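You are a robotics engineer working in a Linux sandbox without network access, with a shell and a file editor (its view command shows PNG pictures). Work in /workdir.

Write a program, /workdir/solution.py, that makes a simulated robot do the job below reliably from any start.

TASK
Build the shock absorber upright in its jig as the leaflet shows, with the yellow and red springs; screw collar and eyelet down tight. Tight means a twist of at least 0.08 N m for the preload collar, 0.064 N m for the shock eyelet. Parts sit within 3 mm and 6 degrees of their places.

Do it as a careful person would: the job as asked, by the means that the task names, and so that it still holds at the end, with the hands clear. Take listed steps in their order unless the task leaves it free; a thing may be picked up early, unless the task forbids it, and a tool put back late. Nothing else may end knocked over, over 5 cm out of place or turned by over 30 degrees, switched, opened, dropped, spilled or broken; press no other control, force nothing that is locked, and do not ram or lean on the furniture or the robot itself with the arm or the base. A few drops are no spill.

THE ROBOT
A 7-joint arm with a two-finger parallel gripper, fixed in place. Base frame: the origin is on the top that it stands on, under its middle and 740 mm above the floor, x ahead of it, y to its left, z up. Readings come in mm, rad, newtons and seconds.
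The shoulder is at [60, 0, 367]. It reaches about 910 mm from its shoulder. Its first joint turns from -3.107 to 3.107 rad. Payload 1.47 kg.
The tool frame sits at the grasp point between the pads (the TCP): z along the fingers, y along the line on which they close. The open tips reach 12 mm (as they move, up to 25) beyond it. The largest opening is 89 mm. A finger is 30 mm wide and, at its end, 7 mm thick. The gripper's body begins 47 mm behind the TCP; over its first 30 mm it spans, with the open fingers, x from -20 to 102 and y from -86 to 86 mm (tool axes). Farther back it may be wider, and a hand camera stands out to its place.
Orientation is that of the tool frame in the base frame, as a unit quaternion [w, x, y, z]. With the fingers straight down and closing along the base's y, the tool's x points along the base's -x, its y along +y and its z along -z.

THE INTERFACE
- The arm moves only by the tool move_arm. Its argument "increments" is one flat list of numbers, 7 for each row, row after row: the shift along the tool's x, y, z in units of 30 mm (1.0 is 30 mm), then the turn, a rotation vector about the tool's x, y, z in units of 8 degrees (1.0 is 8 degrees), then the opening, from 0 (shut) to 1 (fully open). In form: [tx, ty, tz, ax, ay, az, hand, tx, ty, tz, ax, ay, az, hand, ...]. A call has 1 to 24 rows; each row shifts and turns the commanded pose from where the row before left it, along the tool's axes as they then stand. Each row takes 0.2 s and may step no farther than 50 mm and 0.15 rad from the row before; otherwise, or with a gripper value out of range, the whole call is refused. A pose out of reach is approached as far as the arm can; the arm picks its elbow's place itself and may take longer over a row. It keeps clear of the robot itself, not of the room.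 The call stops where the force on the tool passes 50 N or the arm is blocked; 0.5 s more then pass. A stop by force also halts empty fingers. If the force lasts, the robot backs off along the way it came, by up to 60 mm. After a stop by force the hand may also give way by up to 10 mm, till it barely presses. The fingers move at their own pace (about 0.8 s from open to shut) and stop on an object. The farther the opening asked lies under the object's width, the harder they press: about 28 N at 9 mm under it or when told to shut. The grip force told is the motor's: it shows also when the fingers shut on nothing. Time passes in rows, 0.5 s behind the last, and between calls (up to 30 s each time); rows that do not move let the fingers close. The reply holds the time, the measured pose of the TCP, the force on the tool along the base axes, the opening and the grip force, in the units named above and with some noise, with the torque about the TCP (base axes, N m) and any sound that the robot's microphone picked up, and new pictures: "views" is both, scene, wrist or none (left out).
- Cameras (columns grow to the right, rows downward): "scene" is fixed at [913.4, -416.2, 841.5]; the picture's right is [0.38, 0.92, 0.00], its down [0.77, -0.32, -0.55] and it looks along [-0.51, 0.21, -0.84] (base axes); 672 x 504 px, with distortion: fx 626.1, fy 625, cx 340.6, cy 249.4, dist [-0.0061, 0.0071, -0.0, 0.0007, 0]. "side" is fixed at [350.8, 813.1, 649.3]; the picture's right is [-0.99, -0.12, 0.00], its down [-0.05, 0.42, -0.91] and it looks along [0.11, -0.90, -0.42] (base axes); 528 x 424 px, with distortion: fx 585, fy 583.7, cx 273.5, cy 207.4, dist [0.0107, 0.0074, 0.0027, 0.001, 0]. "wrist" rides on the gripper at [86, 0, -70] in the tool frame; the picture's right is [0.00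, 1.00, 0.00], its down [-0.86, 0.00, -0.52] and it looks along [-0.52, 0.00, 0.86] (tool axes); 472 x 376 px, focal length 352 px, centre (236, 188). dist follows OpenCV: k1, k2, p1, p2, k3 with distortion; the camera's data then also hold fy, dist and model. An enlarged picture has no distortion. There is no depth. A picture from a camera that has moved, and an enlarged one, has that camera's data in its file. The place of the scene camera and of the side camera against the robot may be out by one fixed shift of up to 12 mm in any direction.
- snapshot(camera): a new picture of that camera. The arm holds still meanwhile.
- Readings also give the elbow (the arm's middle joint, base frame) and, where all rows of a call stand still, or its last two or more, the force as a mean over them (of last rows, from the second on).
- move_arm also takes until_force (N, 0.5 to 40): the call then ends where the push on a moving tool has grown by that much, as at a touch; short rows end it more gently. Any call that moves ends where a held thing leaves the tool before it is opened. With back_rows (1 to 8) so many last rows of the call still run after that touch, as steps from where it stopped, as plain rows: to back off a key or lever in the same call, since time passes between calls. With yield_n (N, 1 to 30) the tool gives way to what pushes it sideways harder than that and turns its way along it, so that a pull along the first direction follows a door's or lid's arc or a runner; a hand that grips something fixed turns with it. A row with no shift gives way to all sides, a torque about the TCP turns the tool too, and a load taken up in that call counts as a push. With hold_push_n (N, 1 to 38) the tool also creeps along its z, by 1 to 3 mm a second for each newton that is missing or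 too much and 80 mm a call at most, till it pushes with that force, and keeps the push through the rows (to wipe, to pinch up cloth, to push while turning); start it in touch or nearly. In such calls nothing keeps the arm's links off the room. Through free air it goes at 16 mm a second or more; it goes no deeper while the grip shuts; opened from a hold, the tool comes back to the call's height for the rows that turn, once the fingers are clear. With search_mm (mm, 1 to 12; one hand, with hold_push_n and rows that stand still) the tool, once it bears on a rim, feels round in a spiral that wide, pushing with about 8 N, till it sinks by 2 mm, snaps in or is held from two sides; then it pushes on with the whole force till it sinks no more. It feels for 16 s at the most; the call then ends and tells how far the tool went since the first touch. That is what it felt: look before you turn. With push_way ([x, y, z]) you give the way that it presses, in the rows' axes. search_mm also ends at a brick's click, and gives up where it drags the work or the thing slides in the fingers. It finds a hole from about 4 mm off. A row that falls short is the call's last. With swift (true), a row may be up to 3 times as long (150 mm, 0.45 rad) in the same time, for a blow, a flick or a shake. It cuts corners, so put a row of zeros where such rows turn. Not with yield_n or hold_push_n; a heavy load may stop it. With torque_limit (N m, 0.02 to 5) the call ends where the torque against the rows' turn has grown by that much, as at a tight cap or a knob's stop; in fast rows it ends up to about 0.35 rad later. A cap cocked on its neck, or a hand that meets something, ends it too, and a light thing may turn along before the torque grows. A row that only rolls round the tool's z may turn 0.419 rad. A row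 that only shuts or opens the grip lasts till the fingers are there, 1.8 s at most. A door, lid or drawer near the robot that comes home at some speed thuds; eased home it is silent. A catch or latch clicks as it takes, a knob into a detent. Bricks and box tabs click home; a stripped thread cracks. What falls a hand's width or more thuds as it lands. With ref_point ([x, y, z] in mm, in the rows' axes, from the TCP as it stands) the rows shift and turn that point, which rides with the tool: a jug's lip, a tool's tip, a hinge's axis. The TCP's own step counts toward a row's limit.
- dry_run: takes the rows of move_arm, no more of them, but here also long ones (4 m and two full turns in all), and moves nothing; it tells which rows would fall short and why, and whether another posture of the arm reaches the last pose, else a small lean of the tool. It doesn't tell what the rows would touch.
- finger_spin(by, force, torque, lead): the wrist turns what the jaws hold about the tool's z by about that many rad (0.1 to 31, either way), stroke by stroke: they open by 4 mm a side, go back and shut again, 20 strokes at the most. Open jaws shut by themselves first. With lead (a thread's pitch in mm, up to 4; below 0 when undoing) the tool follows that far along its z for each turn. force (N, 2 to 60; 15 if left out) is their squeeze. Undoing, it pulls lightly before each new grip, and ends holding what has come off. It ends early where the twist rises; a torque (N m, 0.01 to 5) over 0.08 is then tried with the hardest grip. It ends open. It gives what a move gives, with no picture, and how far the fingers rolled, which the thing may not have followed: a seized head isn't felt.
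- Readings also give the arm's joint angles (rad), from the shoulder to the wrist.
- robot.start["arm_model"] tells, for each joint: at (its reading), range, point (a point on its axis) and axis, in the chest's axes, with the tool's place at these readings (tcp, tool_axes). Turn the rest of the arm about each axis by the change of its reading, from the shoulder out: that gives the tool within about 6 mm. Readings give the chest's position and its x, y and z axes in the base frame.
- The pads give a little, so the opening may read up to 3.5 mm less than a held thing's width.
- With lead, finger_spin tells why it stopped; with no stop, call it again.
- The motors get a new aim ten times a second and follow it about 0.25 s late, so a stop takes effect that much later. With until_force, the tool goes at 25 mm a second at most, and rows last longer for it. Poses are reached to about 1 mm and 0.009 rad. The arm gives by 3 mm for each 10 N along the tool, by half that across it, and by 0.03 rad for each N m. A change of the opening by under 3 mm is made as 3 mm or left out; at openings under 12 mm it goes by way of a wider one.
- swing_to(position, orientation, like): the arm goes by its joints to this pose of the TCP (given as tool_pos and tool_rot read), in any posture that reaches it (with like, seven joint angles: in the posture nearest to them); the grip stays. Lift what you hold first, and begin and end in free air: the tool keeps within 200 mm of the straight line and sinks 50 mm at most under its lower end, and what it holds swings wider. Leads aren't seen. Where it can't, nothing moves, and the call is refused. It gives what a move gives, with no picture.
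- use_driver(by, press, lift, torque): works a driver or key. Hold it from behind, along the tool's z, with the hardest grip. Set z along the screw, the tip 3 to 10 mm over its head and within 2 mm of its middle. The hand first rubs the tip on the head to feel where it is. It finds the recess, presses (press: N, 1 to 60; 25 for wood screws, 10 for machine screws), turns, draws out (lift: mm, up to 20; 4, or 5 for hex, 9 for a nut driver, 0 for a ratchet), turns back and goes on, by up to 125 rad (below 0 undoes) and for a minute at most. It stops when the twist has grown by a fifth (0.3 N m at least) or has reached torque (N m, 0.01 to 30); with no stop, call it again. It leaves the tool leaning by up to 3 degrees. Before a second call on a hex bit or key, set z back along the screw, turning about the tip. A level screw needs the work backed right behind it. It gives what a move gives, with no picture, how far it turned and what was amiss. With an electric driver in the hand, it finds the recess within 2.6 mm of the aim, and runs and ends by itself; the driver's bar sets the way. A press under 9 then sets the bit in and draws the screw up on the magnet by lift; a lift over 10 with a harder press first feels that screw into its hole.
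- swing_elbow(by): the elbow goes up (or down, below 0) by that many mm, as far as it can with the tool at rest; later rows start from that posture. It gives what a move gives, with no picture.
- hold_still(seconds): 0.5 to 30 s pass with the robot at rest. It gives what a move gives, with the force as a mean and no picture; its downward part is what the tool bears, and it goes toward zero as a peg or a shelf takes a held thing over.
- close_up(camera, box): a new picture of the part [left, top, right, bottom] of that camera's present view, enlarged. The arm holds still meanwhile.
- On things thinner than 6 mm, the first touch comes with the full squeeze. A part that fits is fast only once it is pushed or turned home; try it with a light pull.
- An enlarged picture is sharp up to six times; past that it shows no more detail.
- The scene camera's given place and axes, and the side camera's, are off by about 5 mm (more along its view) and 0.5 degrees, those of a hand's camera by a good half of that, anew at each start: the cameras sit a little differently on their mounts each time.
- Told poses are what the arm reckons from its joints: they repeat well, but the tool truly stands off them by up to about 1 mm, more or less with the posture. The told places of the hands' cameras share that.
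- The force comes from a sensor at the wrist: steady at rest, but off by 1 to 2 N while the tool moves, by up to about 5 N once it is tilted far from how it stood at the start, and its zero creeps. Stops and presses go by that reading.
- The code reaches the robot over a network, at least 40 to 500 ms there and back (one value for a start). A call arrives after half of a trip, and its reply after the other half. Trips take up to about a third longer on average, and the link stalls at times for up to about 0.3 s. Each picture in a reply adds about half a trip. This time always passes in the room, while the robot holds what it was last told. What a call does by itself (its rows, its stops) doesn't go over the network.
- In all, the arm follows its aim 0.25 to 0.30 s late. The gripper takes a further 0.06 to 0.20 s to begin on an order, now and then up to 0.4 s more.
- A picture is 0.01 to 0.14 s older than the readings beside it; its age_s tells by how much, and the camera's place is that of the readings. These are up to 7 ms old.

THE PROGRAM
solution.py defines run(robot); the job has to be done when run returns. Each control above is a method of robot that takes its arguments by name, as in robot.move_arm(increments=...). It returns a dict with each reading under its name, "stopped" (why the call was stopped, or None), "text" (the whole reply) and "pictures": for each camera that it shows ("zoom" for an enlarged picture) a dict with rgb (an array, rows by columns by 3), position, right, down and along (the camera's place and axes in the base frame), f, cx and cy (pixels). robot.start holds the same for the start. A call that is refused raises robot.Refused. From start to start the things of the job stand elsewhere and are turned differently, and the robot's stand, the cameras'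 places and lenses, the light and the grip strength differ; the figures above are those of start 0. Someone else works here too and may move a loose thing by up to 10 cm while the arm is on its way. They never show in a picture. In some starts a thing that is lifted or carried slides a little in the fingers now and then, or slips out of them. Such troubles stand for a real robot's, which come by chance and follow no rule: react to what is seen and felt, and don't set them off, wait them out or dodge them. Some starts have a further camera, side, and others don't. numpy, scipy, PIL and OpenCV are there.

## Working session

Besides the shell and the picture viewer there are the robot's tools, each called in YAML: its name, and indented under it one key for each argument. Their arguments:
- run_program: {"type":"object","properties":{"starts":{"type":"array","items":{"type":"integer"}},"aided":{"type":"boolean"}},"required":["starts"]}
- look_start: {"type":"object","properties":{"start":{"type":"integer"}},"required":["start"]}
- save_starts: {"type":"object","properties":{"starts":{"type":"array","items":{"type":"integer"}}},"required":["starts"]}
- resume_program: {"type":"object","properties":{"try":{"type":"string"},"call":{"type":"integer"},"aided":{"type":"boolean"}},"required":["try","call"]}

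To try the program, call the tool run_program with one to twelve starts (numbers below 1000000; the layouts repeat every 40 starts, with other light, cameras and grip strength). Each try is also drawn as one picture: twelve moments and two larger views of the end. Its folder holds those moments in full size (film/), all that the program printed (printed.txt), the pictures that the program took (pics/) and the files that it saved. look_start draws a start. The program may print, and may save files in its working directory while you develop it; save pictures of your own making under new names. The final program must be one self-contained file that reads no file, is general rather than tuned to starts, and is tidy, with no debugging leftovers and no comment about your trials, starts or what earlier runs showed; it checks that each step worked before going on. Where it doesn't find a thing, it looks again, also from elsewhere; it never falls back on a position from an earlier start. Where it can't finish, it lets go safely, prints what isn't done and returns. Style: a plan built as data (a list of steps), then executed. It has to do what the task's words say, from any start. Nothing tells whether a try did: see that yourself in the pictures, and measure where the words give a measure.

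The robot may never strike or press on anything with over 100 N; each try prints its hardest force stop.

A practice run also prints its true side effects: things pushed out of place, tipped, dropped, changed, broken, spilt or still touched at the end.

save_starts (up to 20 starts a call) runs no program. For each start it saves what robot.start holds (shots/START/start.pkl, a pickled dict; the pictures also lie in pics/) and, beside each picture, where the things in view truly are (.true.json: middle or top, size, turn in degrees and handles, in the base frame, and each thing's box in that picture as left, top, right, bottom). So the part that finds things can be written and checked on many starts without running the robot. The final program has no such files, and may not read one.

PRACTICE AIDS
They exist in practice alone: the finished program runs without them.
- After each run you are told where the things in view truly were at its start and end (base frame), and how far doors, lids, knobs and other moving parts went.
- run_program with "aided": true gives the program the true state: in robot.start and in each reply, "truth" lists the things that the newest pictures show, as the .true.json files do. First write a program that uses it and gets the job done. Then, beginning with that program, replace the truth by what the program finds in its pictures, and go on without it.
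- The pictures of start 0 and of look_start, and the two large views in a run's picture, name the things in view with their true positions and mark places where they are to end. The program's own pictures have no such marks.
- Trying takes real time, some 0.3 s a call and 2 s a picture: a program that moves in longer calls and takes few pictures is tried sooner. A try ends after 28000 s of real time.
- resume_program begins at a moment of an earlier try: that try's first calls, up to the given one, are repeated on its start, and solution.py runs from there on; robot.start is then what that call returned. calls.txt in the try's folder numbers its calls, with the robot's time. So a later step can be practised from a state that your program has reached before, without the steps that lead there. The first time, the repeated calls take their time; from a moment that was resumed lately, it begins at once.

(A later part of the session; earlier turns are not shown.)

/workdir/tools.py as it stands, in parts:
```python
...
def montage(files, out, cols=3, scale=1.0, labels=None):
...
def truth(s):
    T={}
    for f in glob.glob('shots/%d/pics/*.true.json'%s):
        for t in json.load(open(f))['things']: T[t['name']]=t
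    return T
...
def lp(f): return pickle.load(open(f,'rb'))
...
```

View /workdir/tmp/m0.png

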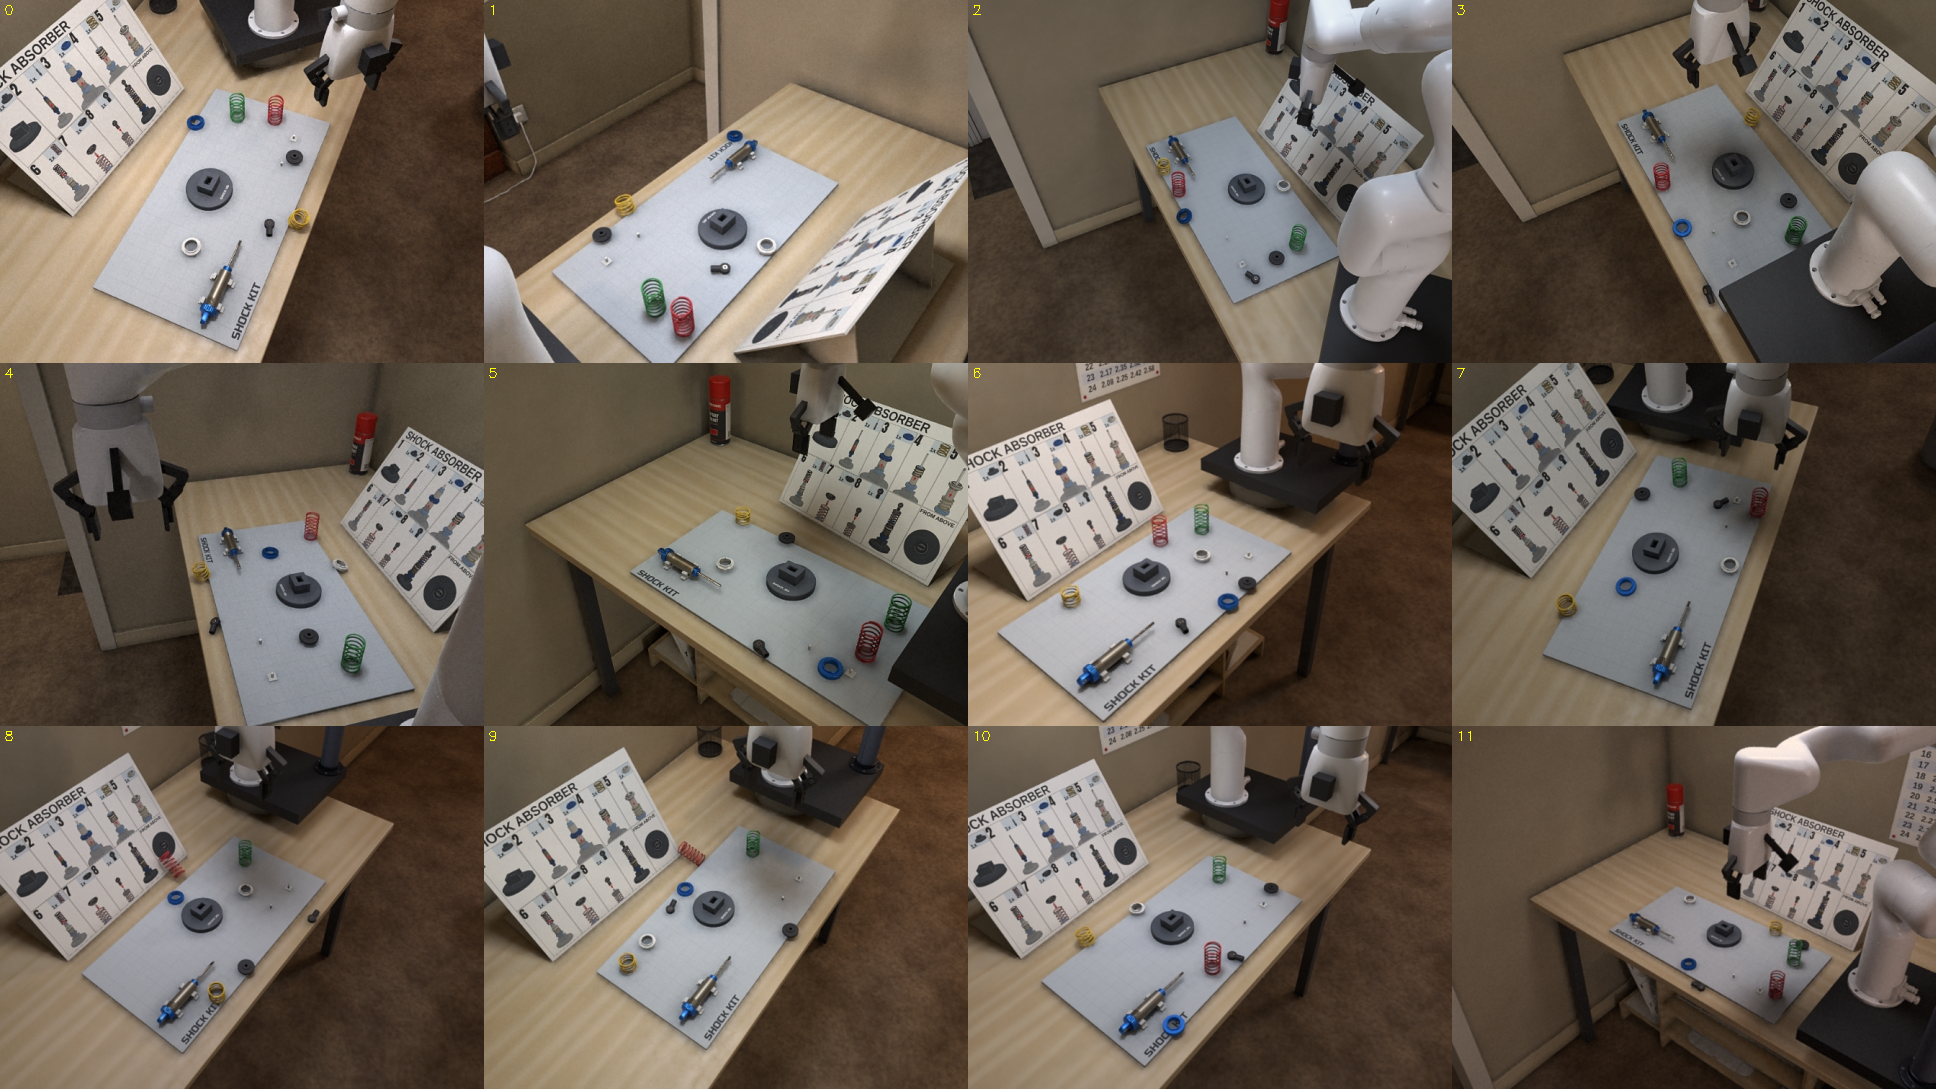

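View /workdir/tmp/m1.png

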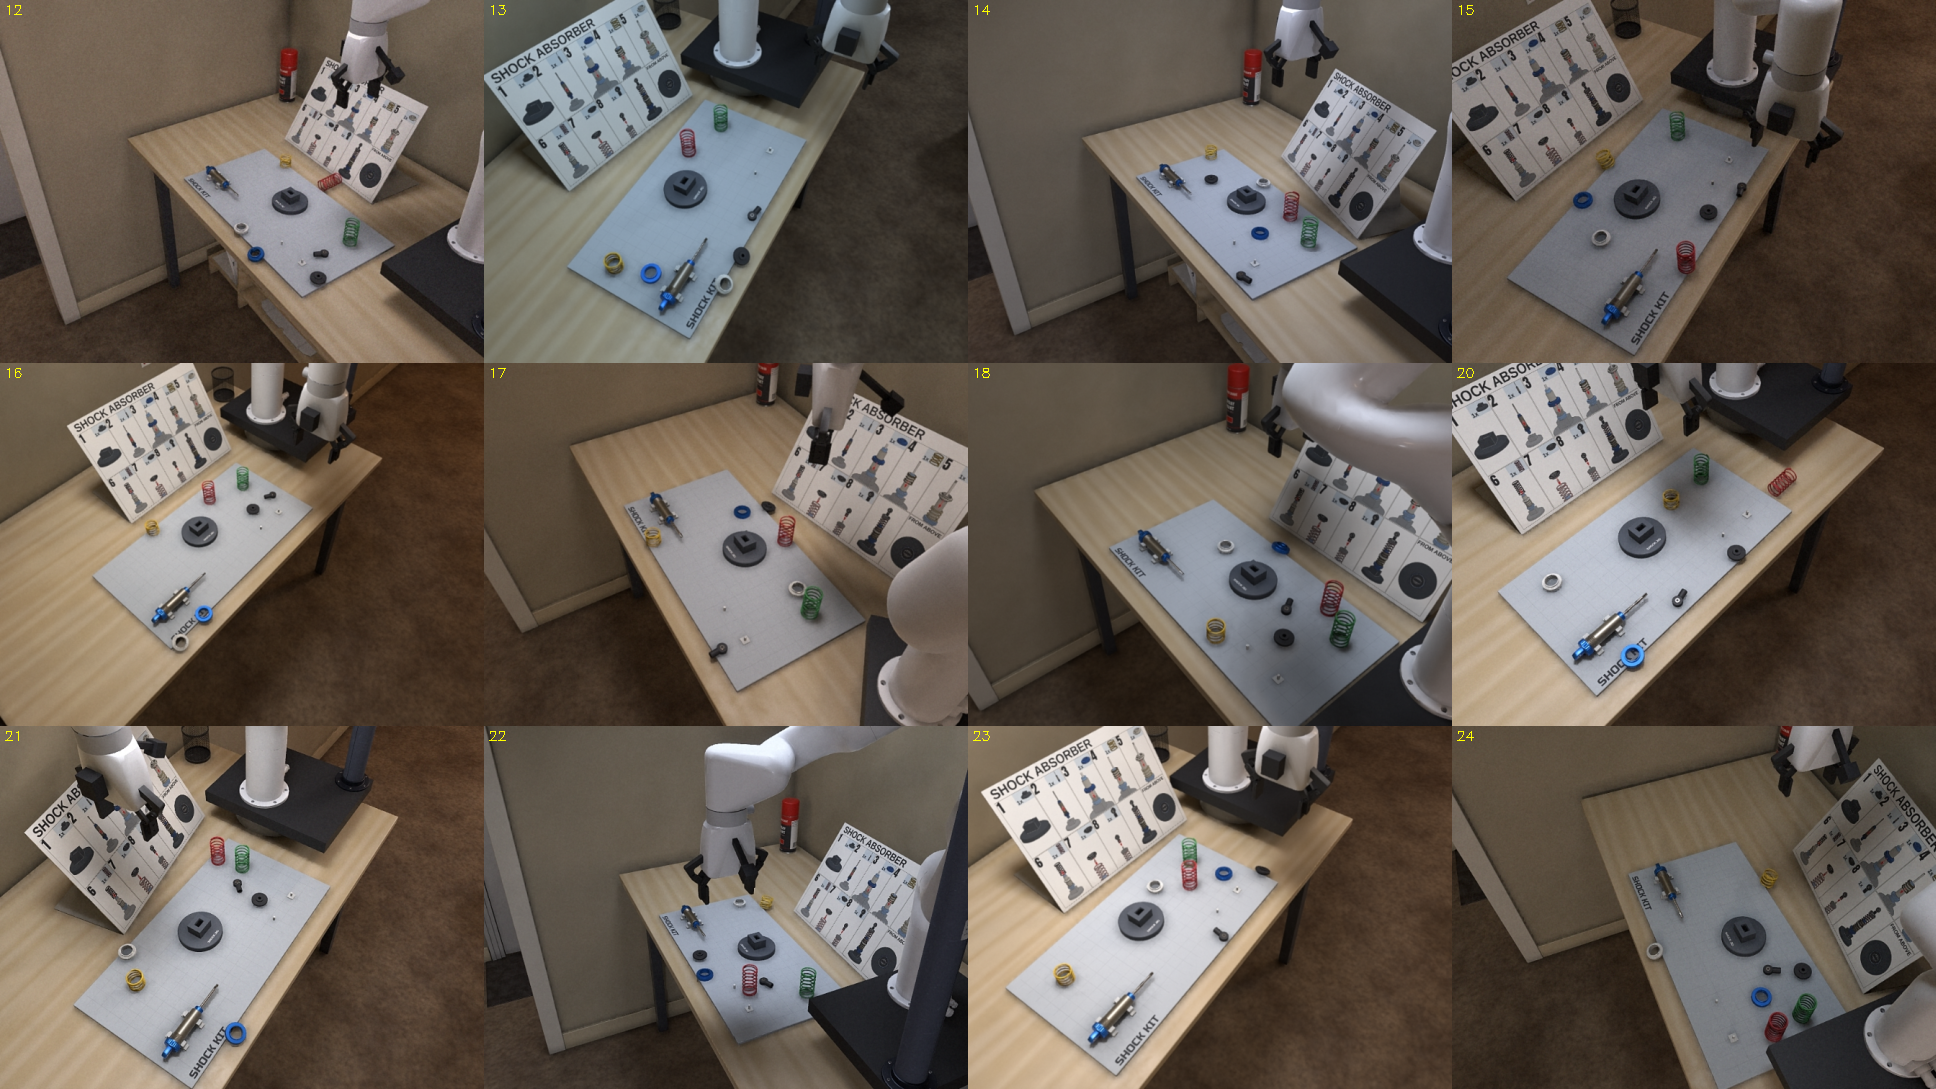

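View /workdir/tmp/m2.png

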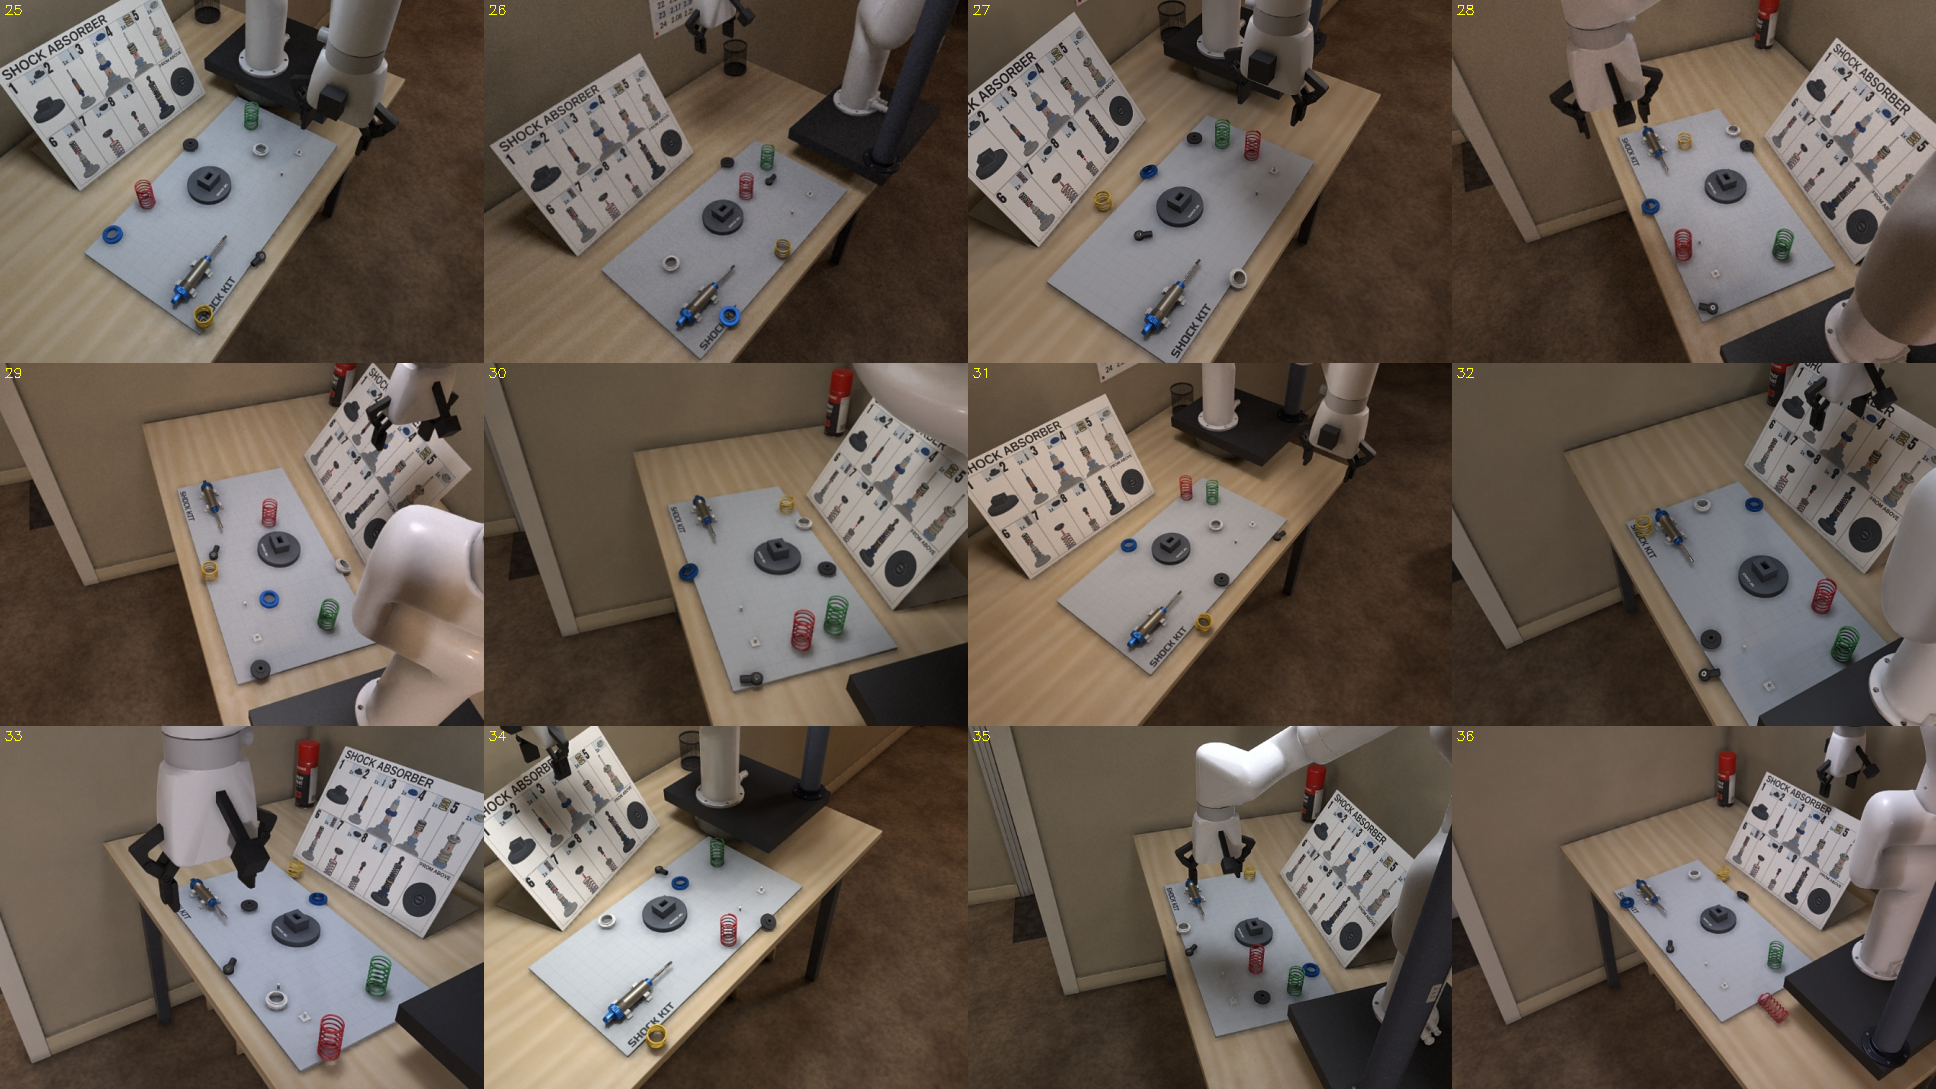

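```bash
cd /workdir; python3 -c "
from tools import *
S=[s for s in range(39) if s!=19]
N=['shock jig','shock body','preload collar','short spring','spring coupler','long red spring','spring cup','shock eyelet','long green spring']
print(N)
for s in S:
    T=truth(s); st=lp('shots/%d/start.pkl'%s)
    print(s,' | '.join('%d,%d,%d%s'%(*T[n]['centre'],('' if T[n]['tilt']<3 or n=='shock body' else ' t%d'%T[n]['tilt'])) if n in T else '-' for n in N), 'Y',T['shock kit board']['yaw'], 'tcp',np.round(st['tool_pos']).astype(int).tolist())
print(st['arm_model']); print(st.keys())
"
```

```text
['shock jig', 'shock body', 'preload collar', 'short spring', 'spring coupler', 'long red spring', 'spring cup', 'shock eyelet', 'long green spring']
0 407,-300,28 | 611,-348,26 | 220,-268,15 | 549,-159,22 t16 | 521,-379,15 | 282,-91,43 | 402,-98,15 | 540,-220,14 t94 | 240,-170,43 Y 135.0 tcp [460, -50, 269]
1 - | 678,186,26 | 764,254,15 | 415,274,22 t17 | 519,-21,15 | 295,-12,43 | 334,251,15 | 422,15,14 t94 | 290,50,43 Y 180.0 tcp [273, 381, 268]
2 407,-300,28 | 611,-348,26 | 534,-161,14 t23 | 644,-293,26 | 315,-343,15 | 575,-233,43 | 277,-115,15 | 317,-47,14 t94 | 240,-170,43 Y 135.0 tcp [291, -364, 283]
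3 400,25,28 | 578,136,26 | 321,200,15 | 518,-102,22 t20 | 280,73,15 | 444,188,43 | 269,-43,15 | 166,219,10 t79 | 190,0,43 Y 180.0 tcp [460, 48, 285]
4 500,25,28 | 678,136,26 | 650,46,15 | 608,225,22 t16 | 564,-103,11 t19 | 695,-78,43 | 368,51,15 | 448,223,8 t84 | 290,0,43 Y 180.0 tcp [380, 338, 315]
5 400,75,28 | 578,186,26 | 230,210,15 | 608,-30,26 | 535,121,15 | 199,145,43 | 487,-38,15 | 343,252,14 t94 | 190,50,43 Y 180.0 tcp [460, -57, 262]Traceback (most recent call last):
  File "<string>", line 8, in <module>
    print(s,' | '.join('%d,%d,%d%s'%(*T[n]['centre'],('' if T[n]['tilt']<3 or n=='shock body' else ' t%d'%T[n]['tilt'])) if n in T else '-' for n in N), 'Y',T['shock kit board']['yaw'], 'tcp',np.round(st['tool_pos']).astype(int).tolist())
                                                                                                                                                             ~^^^^^^^^^^^^^^^^^^^
KeyError: 'shock kit board'
```

```bash
cd /workdir; python3 -c "
from tools import *
S=[s for s in range(6,39) if s!=19]
N=['shock jig','shock body','preload collar','short spring','spring coupler','long red spring','spring cup','shock eyelet']
for s in S:
    T=truth(s); st=lp('shots/%d/start.pkl'%s)
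    print(s,' | '.join('%d,%d,%d%s'%(*T[n]['centre'],('' if T[n]['tilt']<3 or n=='shock body' else ' t%d'%T[n]['tilt'])) if n in T else '-' for n in N))
print(st['arm_model']); print(st.keys())
for s in [0,3,5,26,33]:
    st=lp('shots/%d/start.pkl'%s); print(s,st['chest position'],st['chest axes'],st['joint angles'],st['arm_model']['joints'][0] if 'joints' in st['arm_model'] else '')
"
```

```text
6 - | 678,136,26 | 448,201,15 | 642,-42,26 | 369,67,15 | 386,-44,43 | 382,200,15 | 555,175,14 t94
7 450,125,28 | 628,236,26 | 546,100,15 | 630,13,26 | 428,284,15 | 266,299,43 | 308,32,15 | 272,213,14 t94
8 500,175,28 | 678,286,26 | 496,85,15 | 646,339,26 | 375,214,15 | 432,17,36 t49 | 555,348,15 | 339,393,6 t94
9 500,75,28 | 678,186,26 | 491,-19,15 | 730,13,26 | 661,6,15 | 395,-73,24 t79 | 451,257,15 | 553,-12,14 t94
10 500,175,28 | 678,286,26 | 689,348,15 | 649,48,22 t19 | 507,67,15 | 535,320,43 | 240,279,15 | 481,341,14 t94
11 500,-25,28 | 678,86,26 | 500,132,15 | 395,-131,26 | 689,-100,15 | 264,81,43 | 305,-125,15 | 433,174,6 t94
12 500,175,28 | 678,286,26 | 386,370,12 t16 | 659,68,26 | 482,349,15 | 507,22,18 t90 | 238,299,15 | 295,240,14 t94
13 450,75,28 | 628,186,26 | 659,124,15 | 681,50,26 | 607,265,13 t34 | 350,22,43 | 536,267,12 t29 | 432,244,14 t94
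14 500,175,28 | 678,286,26 | 377,223,15 | 754,123,26 | 547,84,15 | 390,120,43 | 640,194,15 | 274,343,14 t94
15 450,-25,28 | 628,86,26 | 510,-126,15 | 397,-149,23 t24 | 570,-31,15 | 537,151,43 | 406,127,15 | 317,159,14 t94
16 500,125,28 | 678,236,26 | 670,308,15 | 581,23,26 | 756,317,12 t27 | 396,63,43 | 343,185,15 | 269,189,14 t94
17 407,-300,28 | 611,-348,26 | 441,-419,15 | 614,-269,26 | 272,-218,15 | 323,-351,43 | 384,-457,11 t20 | 392,-37,14 t94
18 450,25,28 | 628,136,26 | 488,-93,14 t24 | 387,173,26 | 564,5,15 | 301,-41,43 | 304,79,15 | 354,20,14 t94
20 500,125,28 | 678,236,26 | 691,304,15 | 391,103,26 | 696,77,15 | 176,247,18 t90 | 397,296,15 | 551,284,14 t94
21 450,75,28 | 628,186,26 | 601,270,12 t16 | 624,40,26 | 579,-26,15 | 251,-15,43 | 304,140,15 | 295,74,14 t94
22 450,175,28 | 628,286,26 | 403,342,15 | 641,44,22 t16 | 681,116,15 | 305,267,43 | 480,325,15 | 311,220,14 t94
23 500,75,28 | 678,186,26 | 276,141,15 | 696,47,26 | 405,35,15 | 351,96,43 | 213,211,12 t29 | 429,239,14 t94
24 400,125,28 | 578,236,26 | 254,156,15 | 524,-4,22 t17 | 440,322,11 t20 | 178,169,43 | 273,48,15 | 300,107,14 t94
25 400,75,28 | 578,186,26 | 617,-17,15 | 653,250,26 | 248,116,15 | 514,-10,43 | 330,-33,15 | 490,266,10 t96
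26 125,500,28 | 14,678,26 | -49,681,15 | -42,489,26 | 127,672,15 | 128,407,43 | 237,351,15 | 109,326,14 t94
27 500,175,28 | 678,286,26 | 456,56,13 t22 | 580,31,18 | 579,365,13 t31 | 285,228,43 | 314,86,15 | 600,154,14 t94
28 500,25,28 | 678,136,26 | 513,209,15 | 671,60,26 | 670,-80,15 | 369,186,43 | 603,-87,15 | 238,189,14 t94
29 500,25,28 | 678,136,26 | 377,92,15 | 476,196,26 | 412,-98,12 t26 | 590,18,43 | 232,161,15 | 533,170,14 t94
30 500,175,28 | 678,286,26 | 513,366,13 t20 | 665,86,26 | 595,71,15 | 276,219,43 | 435,91,15 | 229,326,14 t94
31 500,175,28 | 678,286,26 | 557,79,15 | 624,378,22 t15 | 365,219,15 | 320,79,43 | 502,338,15 | 287,373,6 t94
32 400,25,28 | 578,136,26 | 587,-74,15 | 633,183,26 | 640,34,15 | 288,-32,43 | 322,189,15 | 267,223,10 t108
33 - | 628,286,26 | 519,66,15 | 643,43,22 t15 | 303,317,15 | 175,304,43 | 571,215,15 | 418,345,14 t94
34 400,125,28 | 578,236,26 | 305,82,15 | 625,329,21 t14 | 497,43,15 | 365,281,43 | 270,316,12 t30 | 304,17,14 t99
35 450,175,28 | 628,286,26 | 288,86,15 | 696,101,26 | 519,348,15 | 331,212,43 | 238,230,15 | 432,348,14 t95
36 - | 628,286,26 | 655,352,15 | 609,47,22 t18 | 659,119,15 | 133,244,18 t90 | 500,53,12 t29 | 432,339,14 t94
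37 400,75,28 | 578,186,26 | 444,242,15 | 598,-57,22 t15 | 460,-16,15 | 547,34,43 | 305,-32,15 | 303,285,6 t94
38 450,125,28 | 628,236,26 | 418,321,12 t16 | 649,81,26 | 532,69,15 | 302,49,43 | 320,163,15 | 215,273,14 t94
{'at': [0.53163, 0.07487, 0.15987, 2.01428, -0.01326, 1.05348, -2.44189], 'range': [[-3.05433, 3.05433], [-2.02458, 2.05949], [-3.05433, 3.05433], [-0.05236, 3.15905], [-3.05433, 3.05433], [-1.65806, 3.10669], [-3.05433, 3.05433]], 'point': [[60.0, 0.0, 0.0], [60.0, 0.0, 0.0], [78.9, 11.1, 292.2], [119.2, 44.5, 288.3], [377.4, 259.6, 186.2], [377.4, 259.6, 186.2], [435.6, 308.4, 89.2]], 'axis': [[0.0, 0.0, 1.0], [-0.5069, 0.862, 0.0], [0.0645, 0.038, 0.9972], [-0.6373, 0.7705, 0.0119], [0.6659, 0.5584, -0.4947], [-0.6424, 0.7664, 0.0004], [-0.0004, 0.0002, -1.0]], 'slides': [False, False, False, False, False, False, False], 'tcp': [435.5, 308.5, -60.6], 'tool_axes': [[-1.0, 0.0021, 0.0004], [0.0021, 1.0, 0.0002], [-0.0004, 0.0002, -1.0]]}
dict_keys(['stopped', 'text', 'clock', 'tool_pos', 'tool_rot', 'contact_force', 'wrist_torque', 'grip_width', 'gripper_force', 'joint angles', 'elbow', 'chest position', 'chest axes', 'pictures', 'arm_model'])
0 [-0.2, -0.1, 366.8] [[1.0, 0.0002, 0.0], [-0.0002, 1.0, 0.0], [0.0, 0.0, 1.0]] [-1.667, -0.913, 1.307, 2.304, 0.911, 1.311, 2.313] 
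3 [-0.0, 0.1, 367.2] [[1.0, -0.0002, 0.0], [0.0002, 1.0, 0.0], [0.0, 0.0, 1.0]] [1.491, -0.599, -1.232, 2.313, -0.625, 1.136, -2.524] 
5 [0.1, 0.1, 367.0] [[1.0, -0.0002, 0.0], [0.0002, 1.0, 0.0], [0.0, 0.0, 1.0]] [-1.693, -0.93, 1.325, 2.309, 0.935, 1.309, 2.283] 
26 [0.0, -0.2, 367.0] [[1.0, 0.0, 0.0], [0.0, 1.0, 0.0], [0.0, 0.0, 1.0]] [0.717, -0.244, 0.103, 2.316, 0.028, 1.07, -2.339] 
33 [0.2, -0.2, 366.9] [[1.0, -0.0002, 0.0], [0.0002, 1.0, 0.0], [0.0, 0.0, 1.0]] [1.07, 0.082, 0.101, 1.967, -0.012, 1.093, -1.967] 
```

```bash
cd /workdir; ls runs/003_start5/*.png runs/005_start7/*.png runs/006_start7/*.png runs/007_start7/*.png runs/008_start7/*.png runs/013_start7/*.png | tr '\n' ' '; python3 -c "
from tools import *
montage(sorted(glob.glob('runs/005_start7/s_*.png'))+sorted(glob.glob('runs/005_start7/h_*.png')),'tmp/m0.png',cols=4,scale=1)"; head -c 3000 runs/012_start7/log.txt
```

```text
runs/003_start5/film.png runs/003_start5/leaf0.png runs/003_start5/leafw-90.png runs/003_start5/leafw90.png runs/003_start5/w_long_red_spring.png runs/003_start5/w_preload_collar.png runs/003_start5/w_shock_body.png runs/003_start5/w_shock_eyelet.png runs/003_start5/w_shock_jig.png runs/003_start5/w_short_spring.png runs/003_start5/w_spring_coupler.png runs/003_start5/w_spring_cup.png runs/003_start5/z_long_red_spring.png runs/003_start5/z_preload_collar.png runs/003_start5/z_shock_body.png runs/003_start5/z_shock_eyelet.png runs/003_start5/z_shock_jig.png runs/003_start5/z_short_spring.png runs/003_start5/z_spring_coupler.png runs/003_start5/z_spring_cup.png runs/005_start7/film.png runs/005_start7/g_X.png runs/005_start7/g_Y.png runs/005_start7/g_x0.png runs/005_start7/g_x100.png runs/005_start7/g_x25.png runs/005_start7/g_x50.png runs/005_start7/g_x75.png runs/005_start7/g_y.png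 runs/005_start7/h_long_red_spring.png runs/005_start7/h_preload_collar.png runs/005_start7/h_shock_eyelet.png runs/005_start7/h_short_spring.png runs/005_start7/h_spring_coupler.png runs/005_start7/h_spring_cup.png runs/005_start7/s_long_red_spring.png runs/005_start7/s_preload_collar.png runs/005_start7/s_shock_eyelet.png runs/005_start7/s_short_spring.png runs/005_start7/s_spring_coupler.png runs/005_start7/s_spring_cup.png runs/005_start7/u_long_red_spring.png runs/005_start7/u_preload_collar.png runs/005_start7/u_shock_eyelet.png runs/005_start7/u_short_spring.png runs/005_start7/u_spring_coupler.png runs/005_start7/u_spring_cup.png runs/006_start7/b0.png runs/006_start7/b1.png runs/006_start7/b2.png runs/006_start7/b3.png runs/006_start7/film.png runs/006_start7/j0.png runs/006_start7/j1.png runs/006_start7/j2.png runs/007_start7/film.png runs/007_start7/p0.png runs/007_start7/p1.png runs/007_start7/p2.png runs/007_start7/p3.png runs/007_start7/p4.png runs/008_start7/film.png runs/008_start7/p0.png runs/008_start7/p1.png runs/008_start7/p2.png runs/008_start7/p3.png runs/008_start7/p4.png runs/008_start7/p5.png runs/013_start7/film.png runs/013_start7/p0.png runs/013_start7/p1.png runs/013_start7/p2.png runs/013_start7/p3.png runs/013_start7/p4.png runs/013_start7/p5.png   t230.8 p [442.4, 132.2, 75.8] F [-0.5, 0.9, -0.6] T [-0.12, -0.1, 0.01] w 53.6 g 0.0 stop None q [1.21, 0.51, -0.61, 2.46, -1.25, 0.47, -0.52] {'mean force': [-0.9, 0.58, -0.58]}
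  t231.8 p [407.8, 164.5, 128.2] F [-0.8, 0.6, -0.5] T [-0.07, -0.12, 0.05] w 53.6 g 0.1 stop None q [1.29, 0.26, -0.55, 2.53, -1.1, 0.68, -0.64] 
  t233.2 p [408.3, 164.8, 278.2] F [-0.9, 0.3, -0.5] T [-0.05, -0.13, 0.08] w 53.6 g 0.2 stop None q [1.3, -0.22, -0.48, 2.51, -0.96, 1.12, -0.97] 
short spring
  t235.1 p [622.2, 12.7, 313.0] F [-1.7, 0.4, -0.2] T [-0.04, -0.23, 0.02] w 53.6 g 0.1 stop None q [0.57, 0.04, -0.55, 2.29, 0.02, 0.24, 0.02] 
  t236.8 p [622.7, 13.4, 102.4] F [-1.7, 0.5, -0.5] T [-0.05, -0.26, -0.01] w 53.6 g 0.0 stop None q [-0.1, 0.6, 0.22, 2.28, 0.46, -0.35, -0.43] 
  t239.8 p [621.7, 13.1, 42.8] F [-1.6, 0.4, -0.6] T [-0.04, -0.24, 0.0] w 53.6 g 0.1 stop None q [-0.12, 0.8, 0.24, 2.21, 0.39, -0.48, -0.41] 
  t241.2 p [621.5, 13.1, 42.6] F [-1.4, 0.5, -0.7] T [-0.04, -0.22, 0.0] w 36.1 g 28.2 stop None q [-0.13, 0.8, 0.24, 2.21, 0.39, -0.48, -0.41] {'mean force': [-1.52, 0.46, -0.68]}
G [ 0.20109727  0.02203247 15.19799574]
  t243.2 p [622.1, 11.9, 287.8] F [-1.6, 0.5, -0.9] T [-0.05, -0.25, 0.0] w 36.1 g 28.1 stop None q [0.69, 0.1, -0.65, 2.32, 0.16, 0.16, -0.09] 
  t244.8 p [441.0, 124.8, 288.0] F [-1.1, 0.4, -1.1] T [-0.03, -0.2, 0.01] w 36.1 g 27.7 stop None q [0.61, -0.47, -0.31, 2.78, -0.92, 0.39, 1.08] 
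  t247.7 p [441.9, 125.8, 132.9] F [-1.7, 0.3, -1.0] T [-0.02, -0.26, 0.02] w 36.1 g 28.0 stop None q [0.38, 0.14, -0.12, 2.56, -2.28, 0.18, 2.52] 
  t248.5 p [441.3, 124.2, 133.8] F [-1.6, 0.6, -1.1] T [-0.06, -0.26, -0.01] w 36.1 g 27.6 stop None q [0.38, 0.14, -0.12, 2.56, -2.28, 0.18, 2.52] 
TRUTH short spring [449.0, 124.0, 116.0] -22.0 1 [98.0, 134.0]
  t250.7 p [441.7, 125.4, 104.7] F [-1.5, 0.2, -0.1] T [-0.02, -0.22, 0.03] w 35.7 g 28.1 stop stopped in row 1: the force on the tool chan q [0.35, 0.24, -0.05, 2.53, -2.4, 0.24, 2.68] 
  t251.9 p [441.6, 125.4, 104.7] F [-0.6, 0.3, -0.8] T [-0.02, -0.2, 0.03] w 35.7 g 27.5 stop None q [0.35, 0.24, -0.05, 2.53, -2.41, 0.24, 2.68] {'mean force': [-0.92, 0.48, -0.71]}
TRUTH short spring [449.0, 125.0, 87.0] -22.0 0 [69.0, 104.0]
  t253.4 p [441.6, 125.4, 104.6] F [-0.8, 0.5, -0.8] T [-0.05, -0.17, 0.0] w 54.7 g 0.1 stop None q [0.35, 0.24, -0.05, 2.53, -2.41, 0.24, 2.68] {'mean force': [-1.04, 0.43, -0.92]}
TRUTH short spring [449.0, 125.0, 87.0] -22.0 0 [69.0, 104.0]
TRUTH shock body [450.0, 125.0, 115.0] 175.0 0 [27.0, 203.0]
  t255.2 p [440.6, 125.0, 290.1] F [-1.4, 0.3, 0.1] T [-0.01, -0.17, 0.02] w 54.7 g 0.1 stop None q [0.55, -0.47, -0.24, 2.78, -0.85, 0.37, 1.02] 
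spring coupler
  t257.8 p [423.6, 288.6, 308.6] F [-0.2, 0.4, -0.5] T [-0.07, -0.05, 0.02] w 54.7 g 0.0 stop None q [0.84, 0.05, 0.08, 2.1, -0.63, 1.16, 2.02] 
  t259.4 p [423.2, 288.2, 98.7] F [-0.6, 0.1, -0.5] T [-0.02, -0.1, 0.06] w 54.7 g 0.2 stop None q [0.89, 0.48, -0.02, 2.17, -0.89, 0.77, 2.41] 
  t262.4 p [4
```

View /workdir/tmp/m0.png

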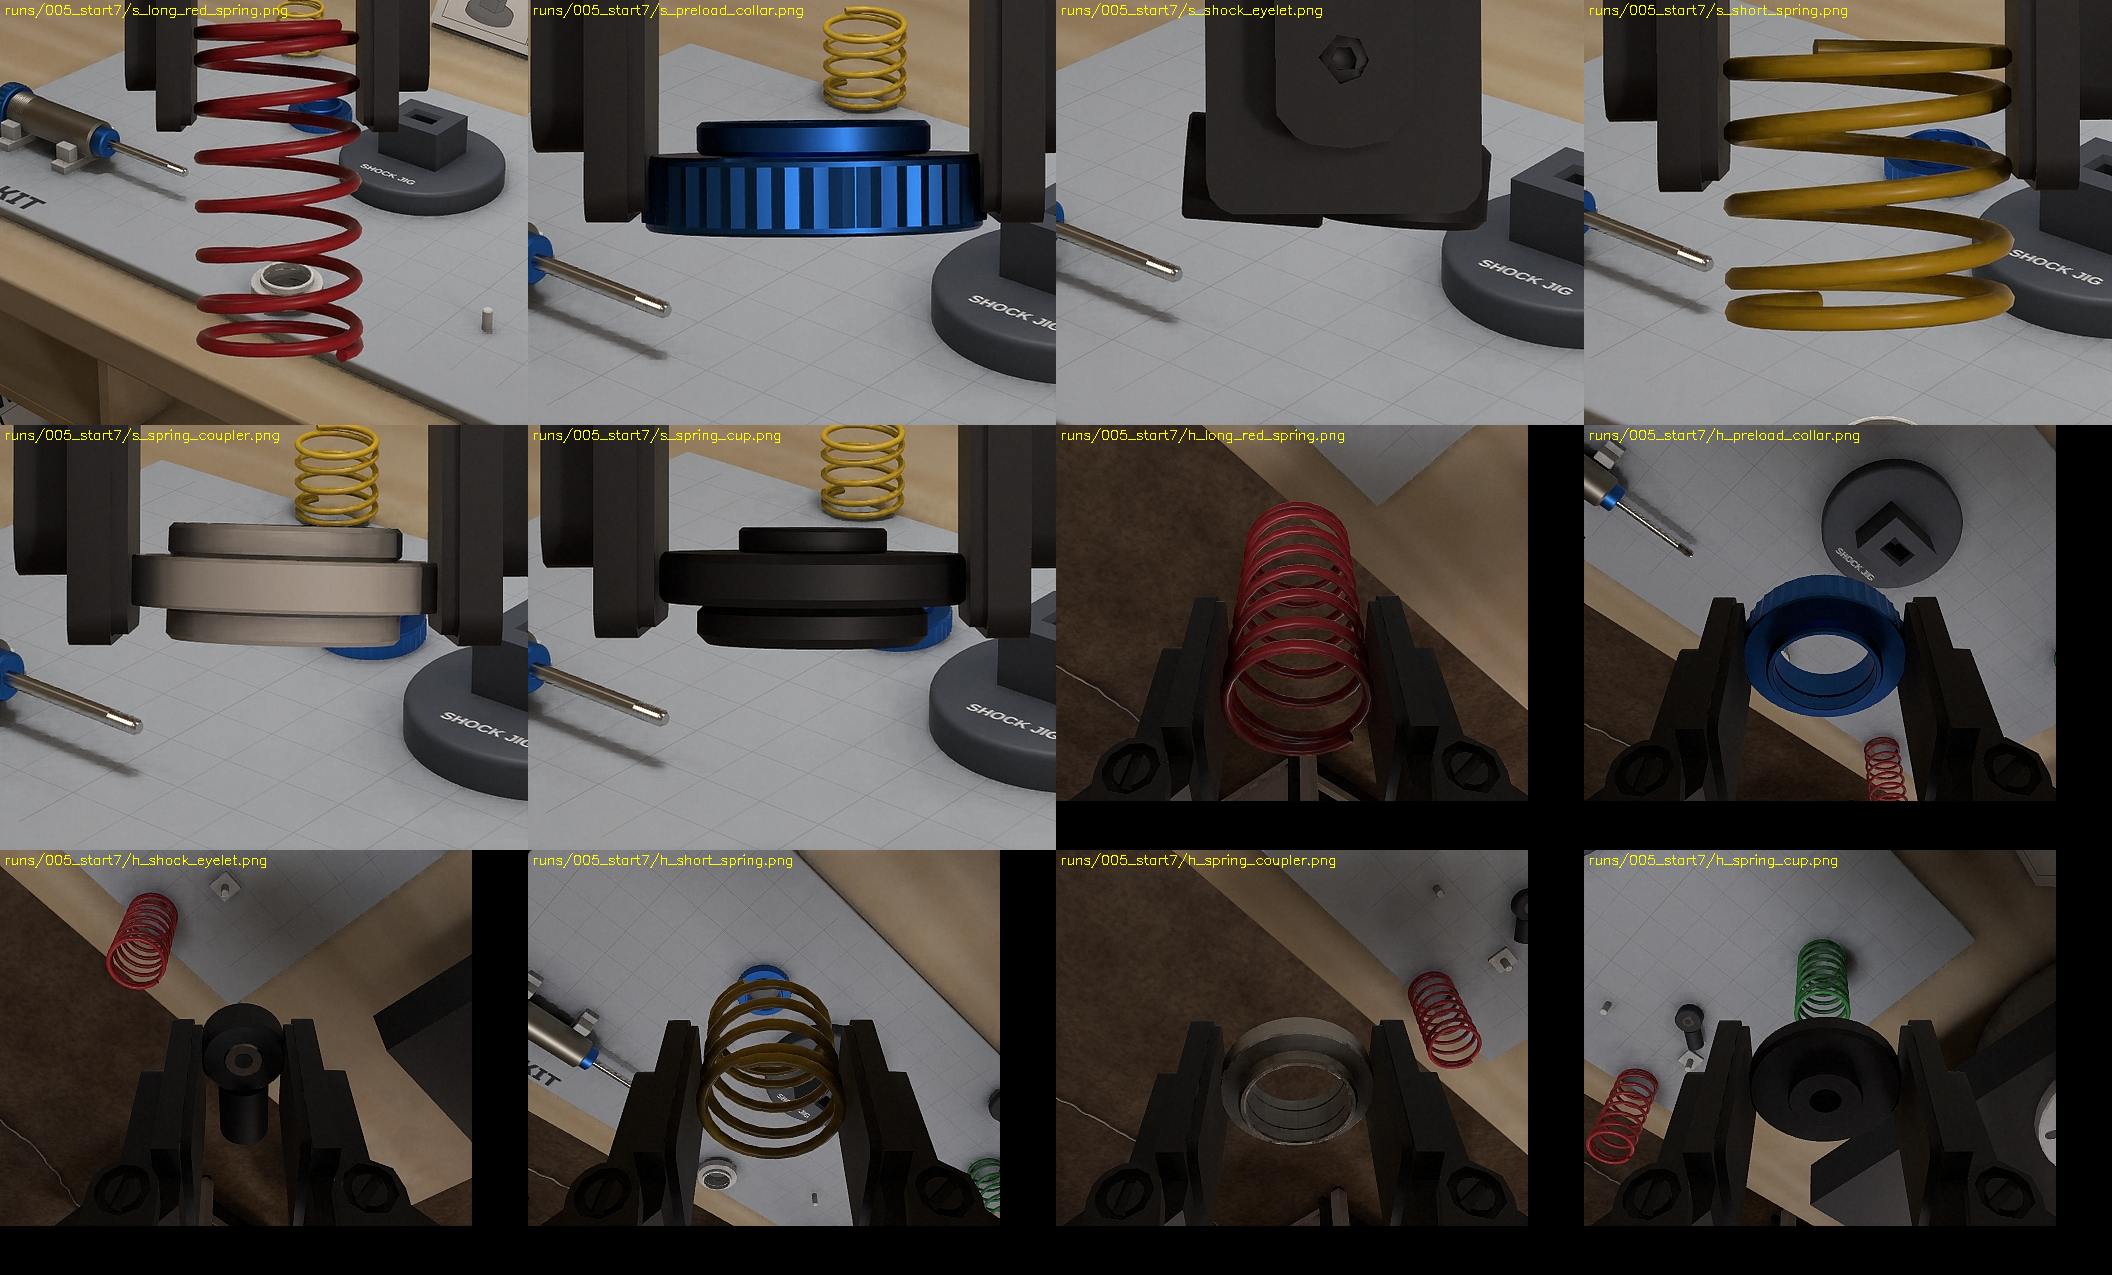

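```bash
cd /workdir; python3 -c "
from tools import *
montage(sorted(glob.glob('runs/003_start5/z_*.png'))+sorted(glob.glob('runs/006_start7/[bj]?.png'))+['runs/003_start5/w_shock_jig.png'],'tmp/m0.png',cols=4,scale=1)
montage(sorted(glob.glob('runs/007_start7/p?.png'))+sorted(glob.glob('runs/008_start7/p?.png'))+sorted(glob.glob('runs/013_start7/p?.png'))[:5],'tmp/m1.png',cols=4,scale=0.9)"
```

```text
(no output)
```

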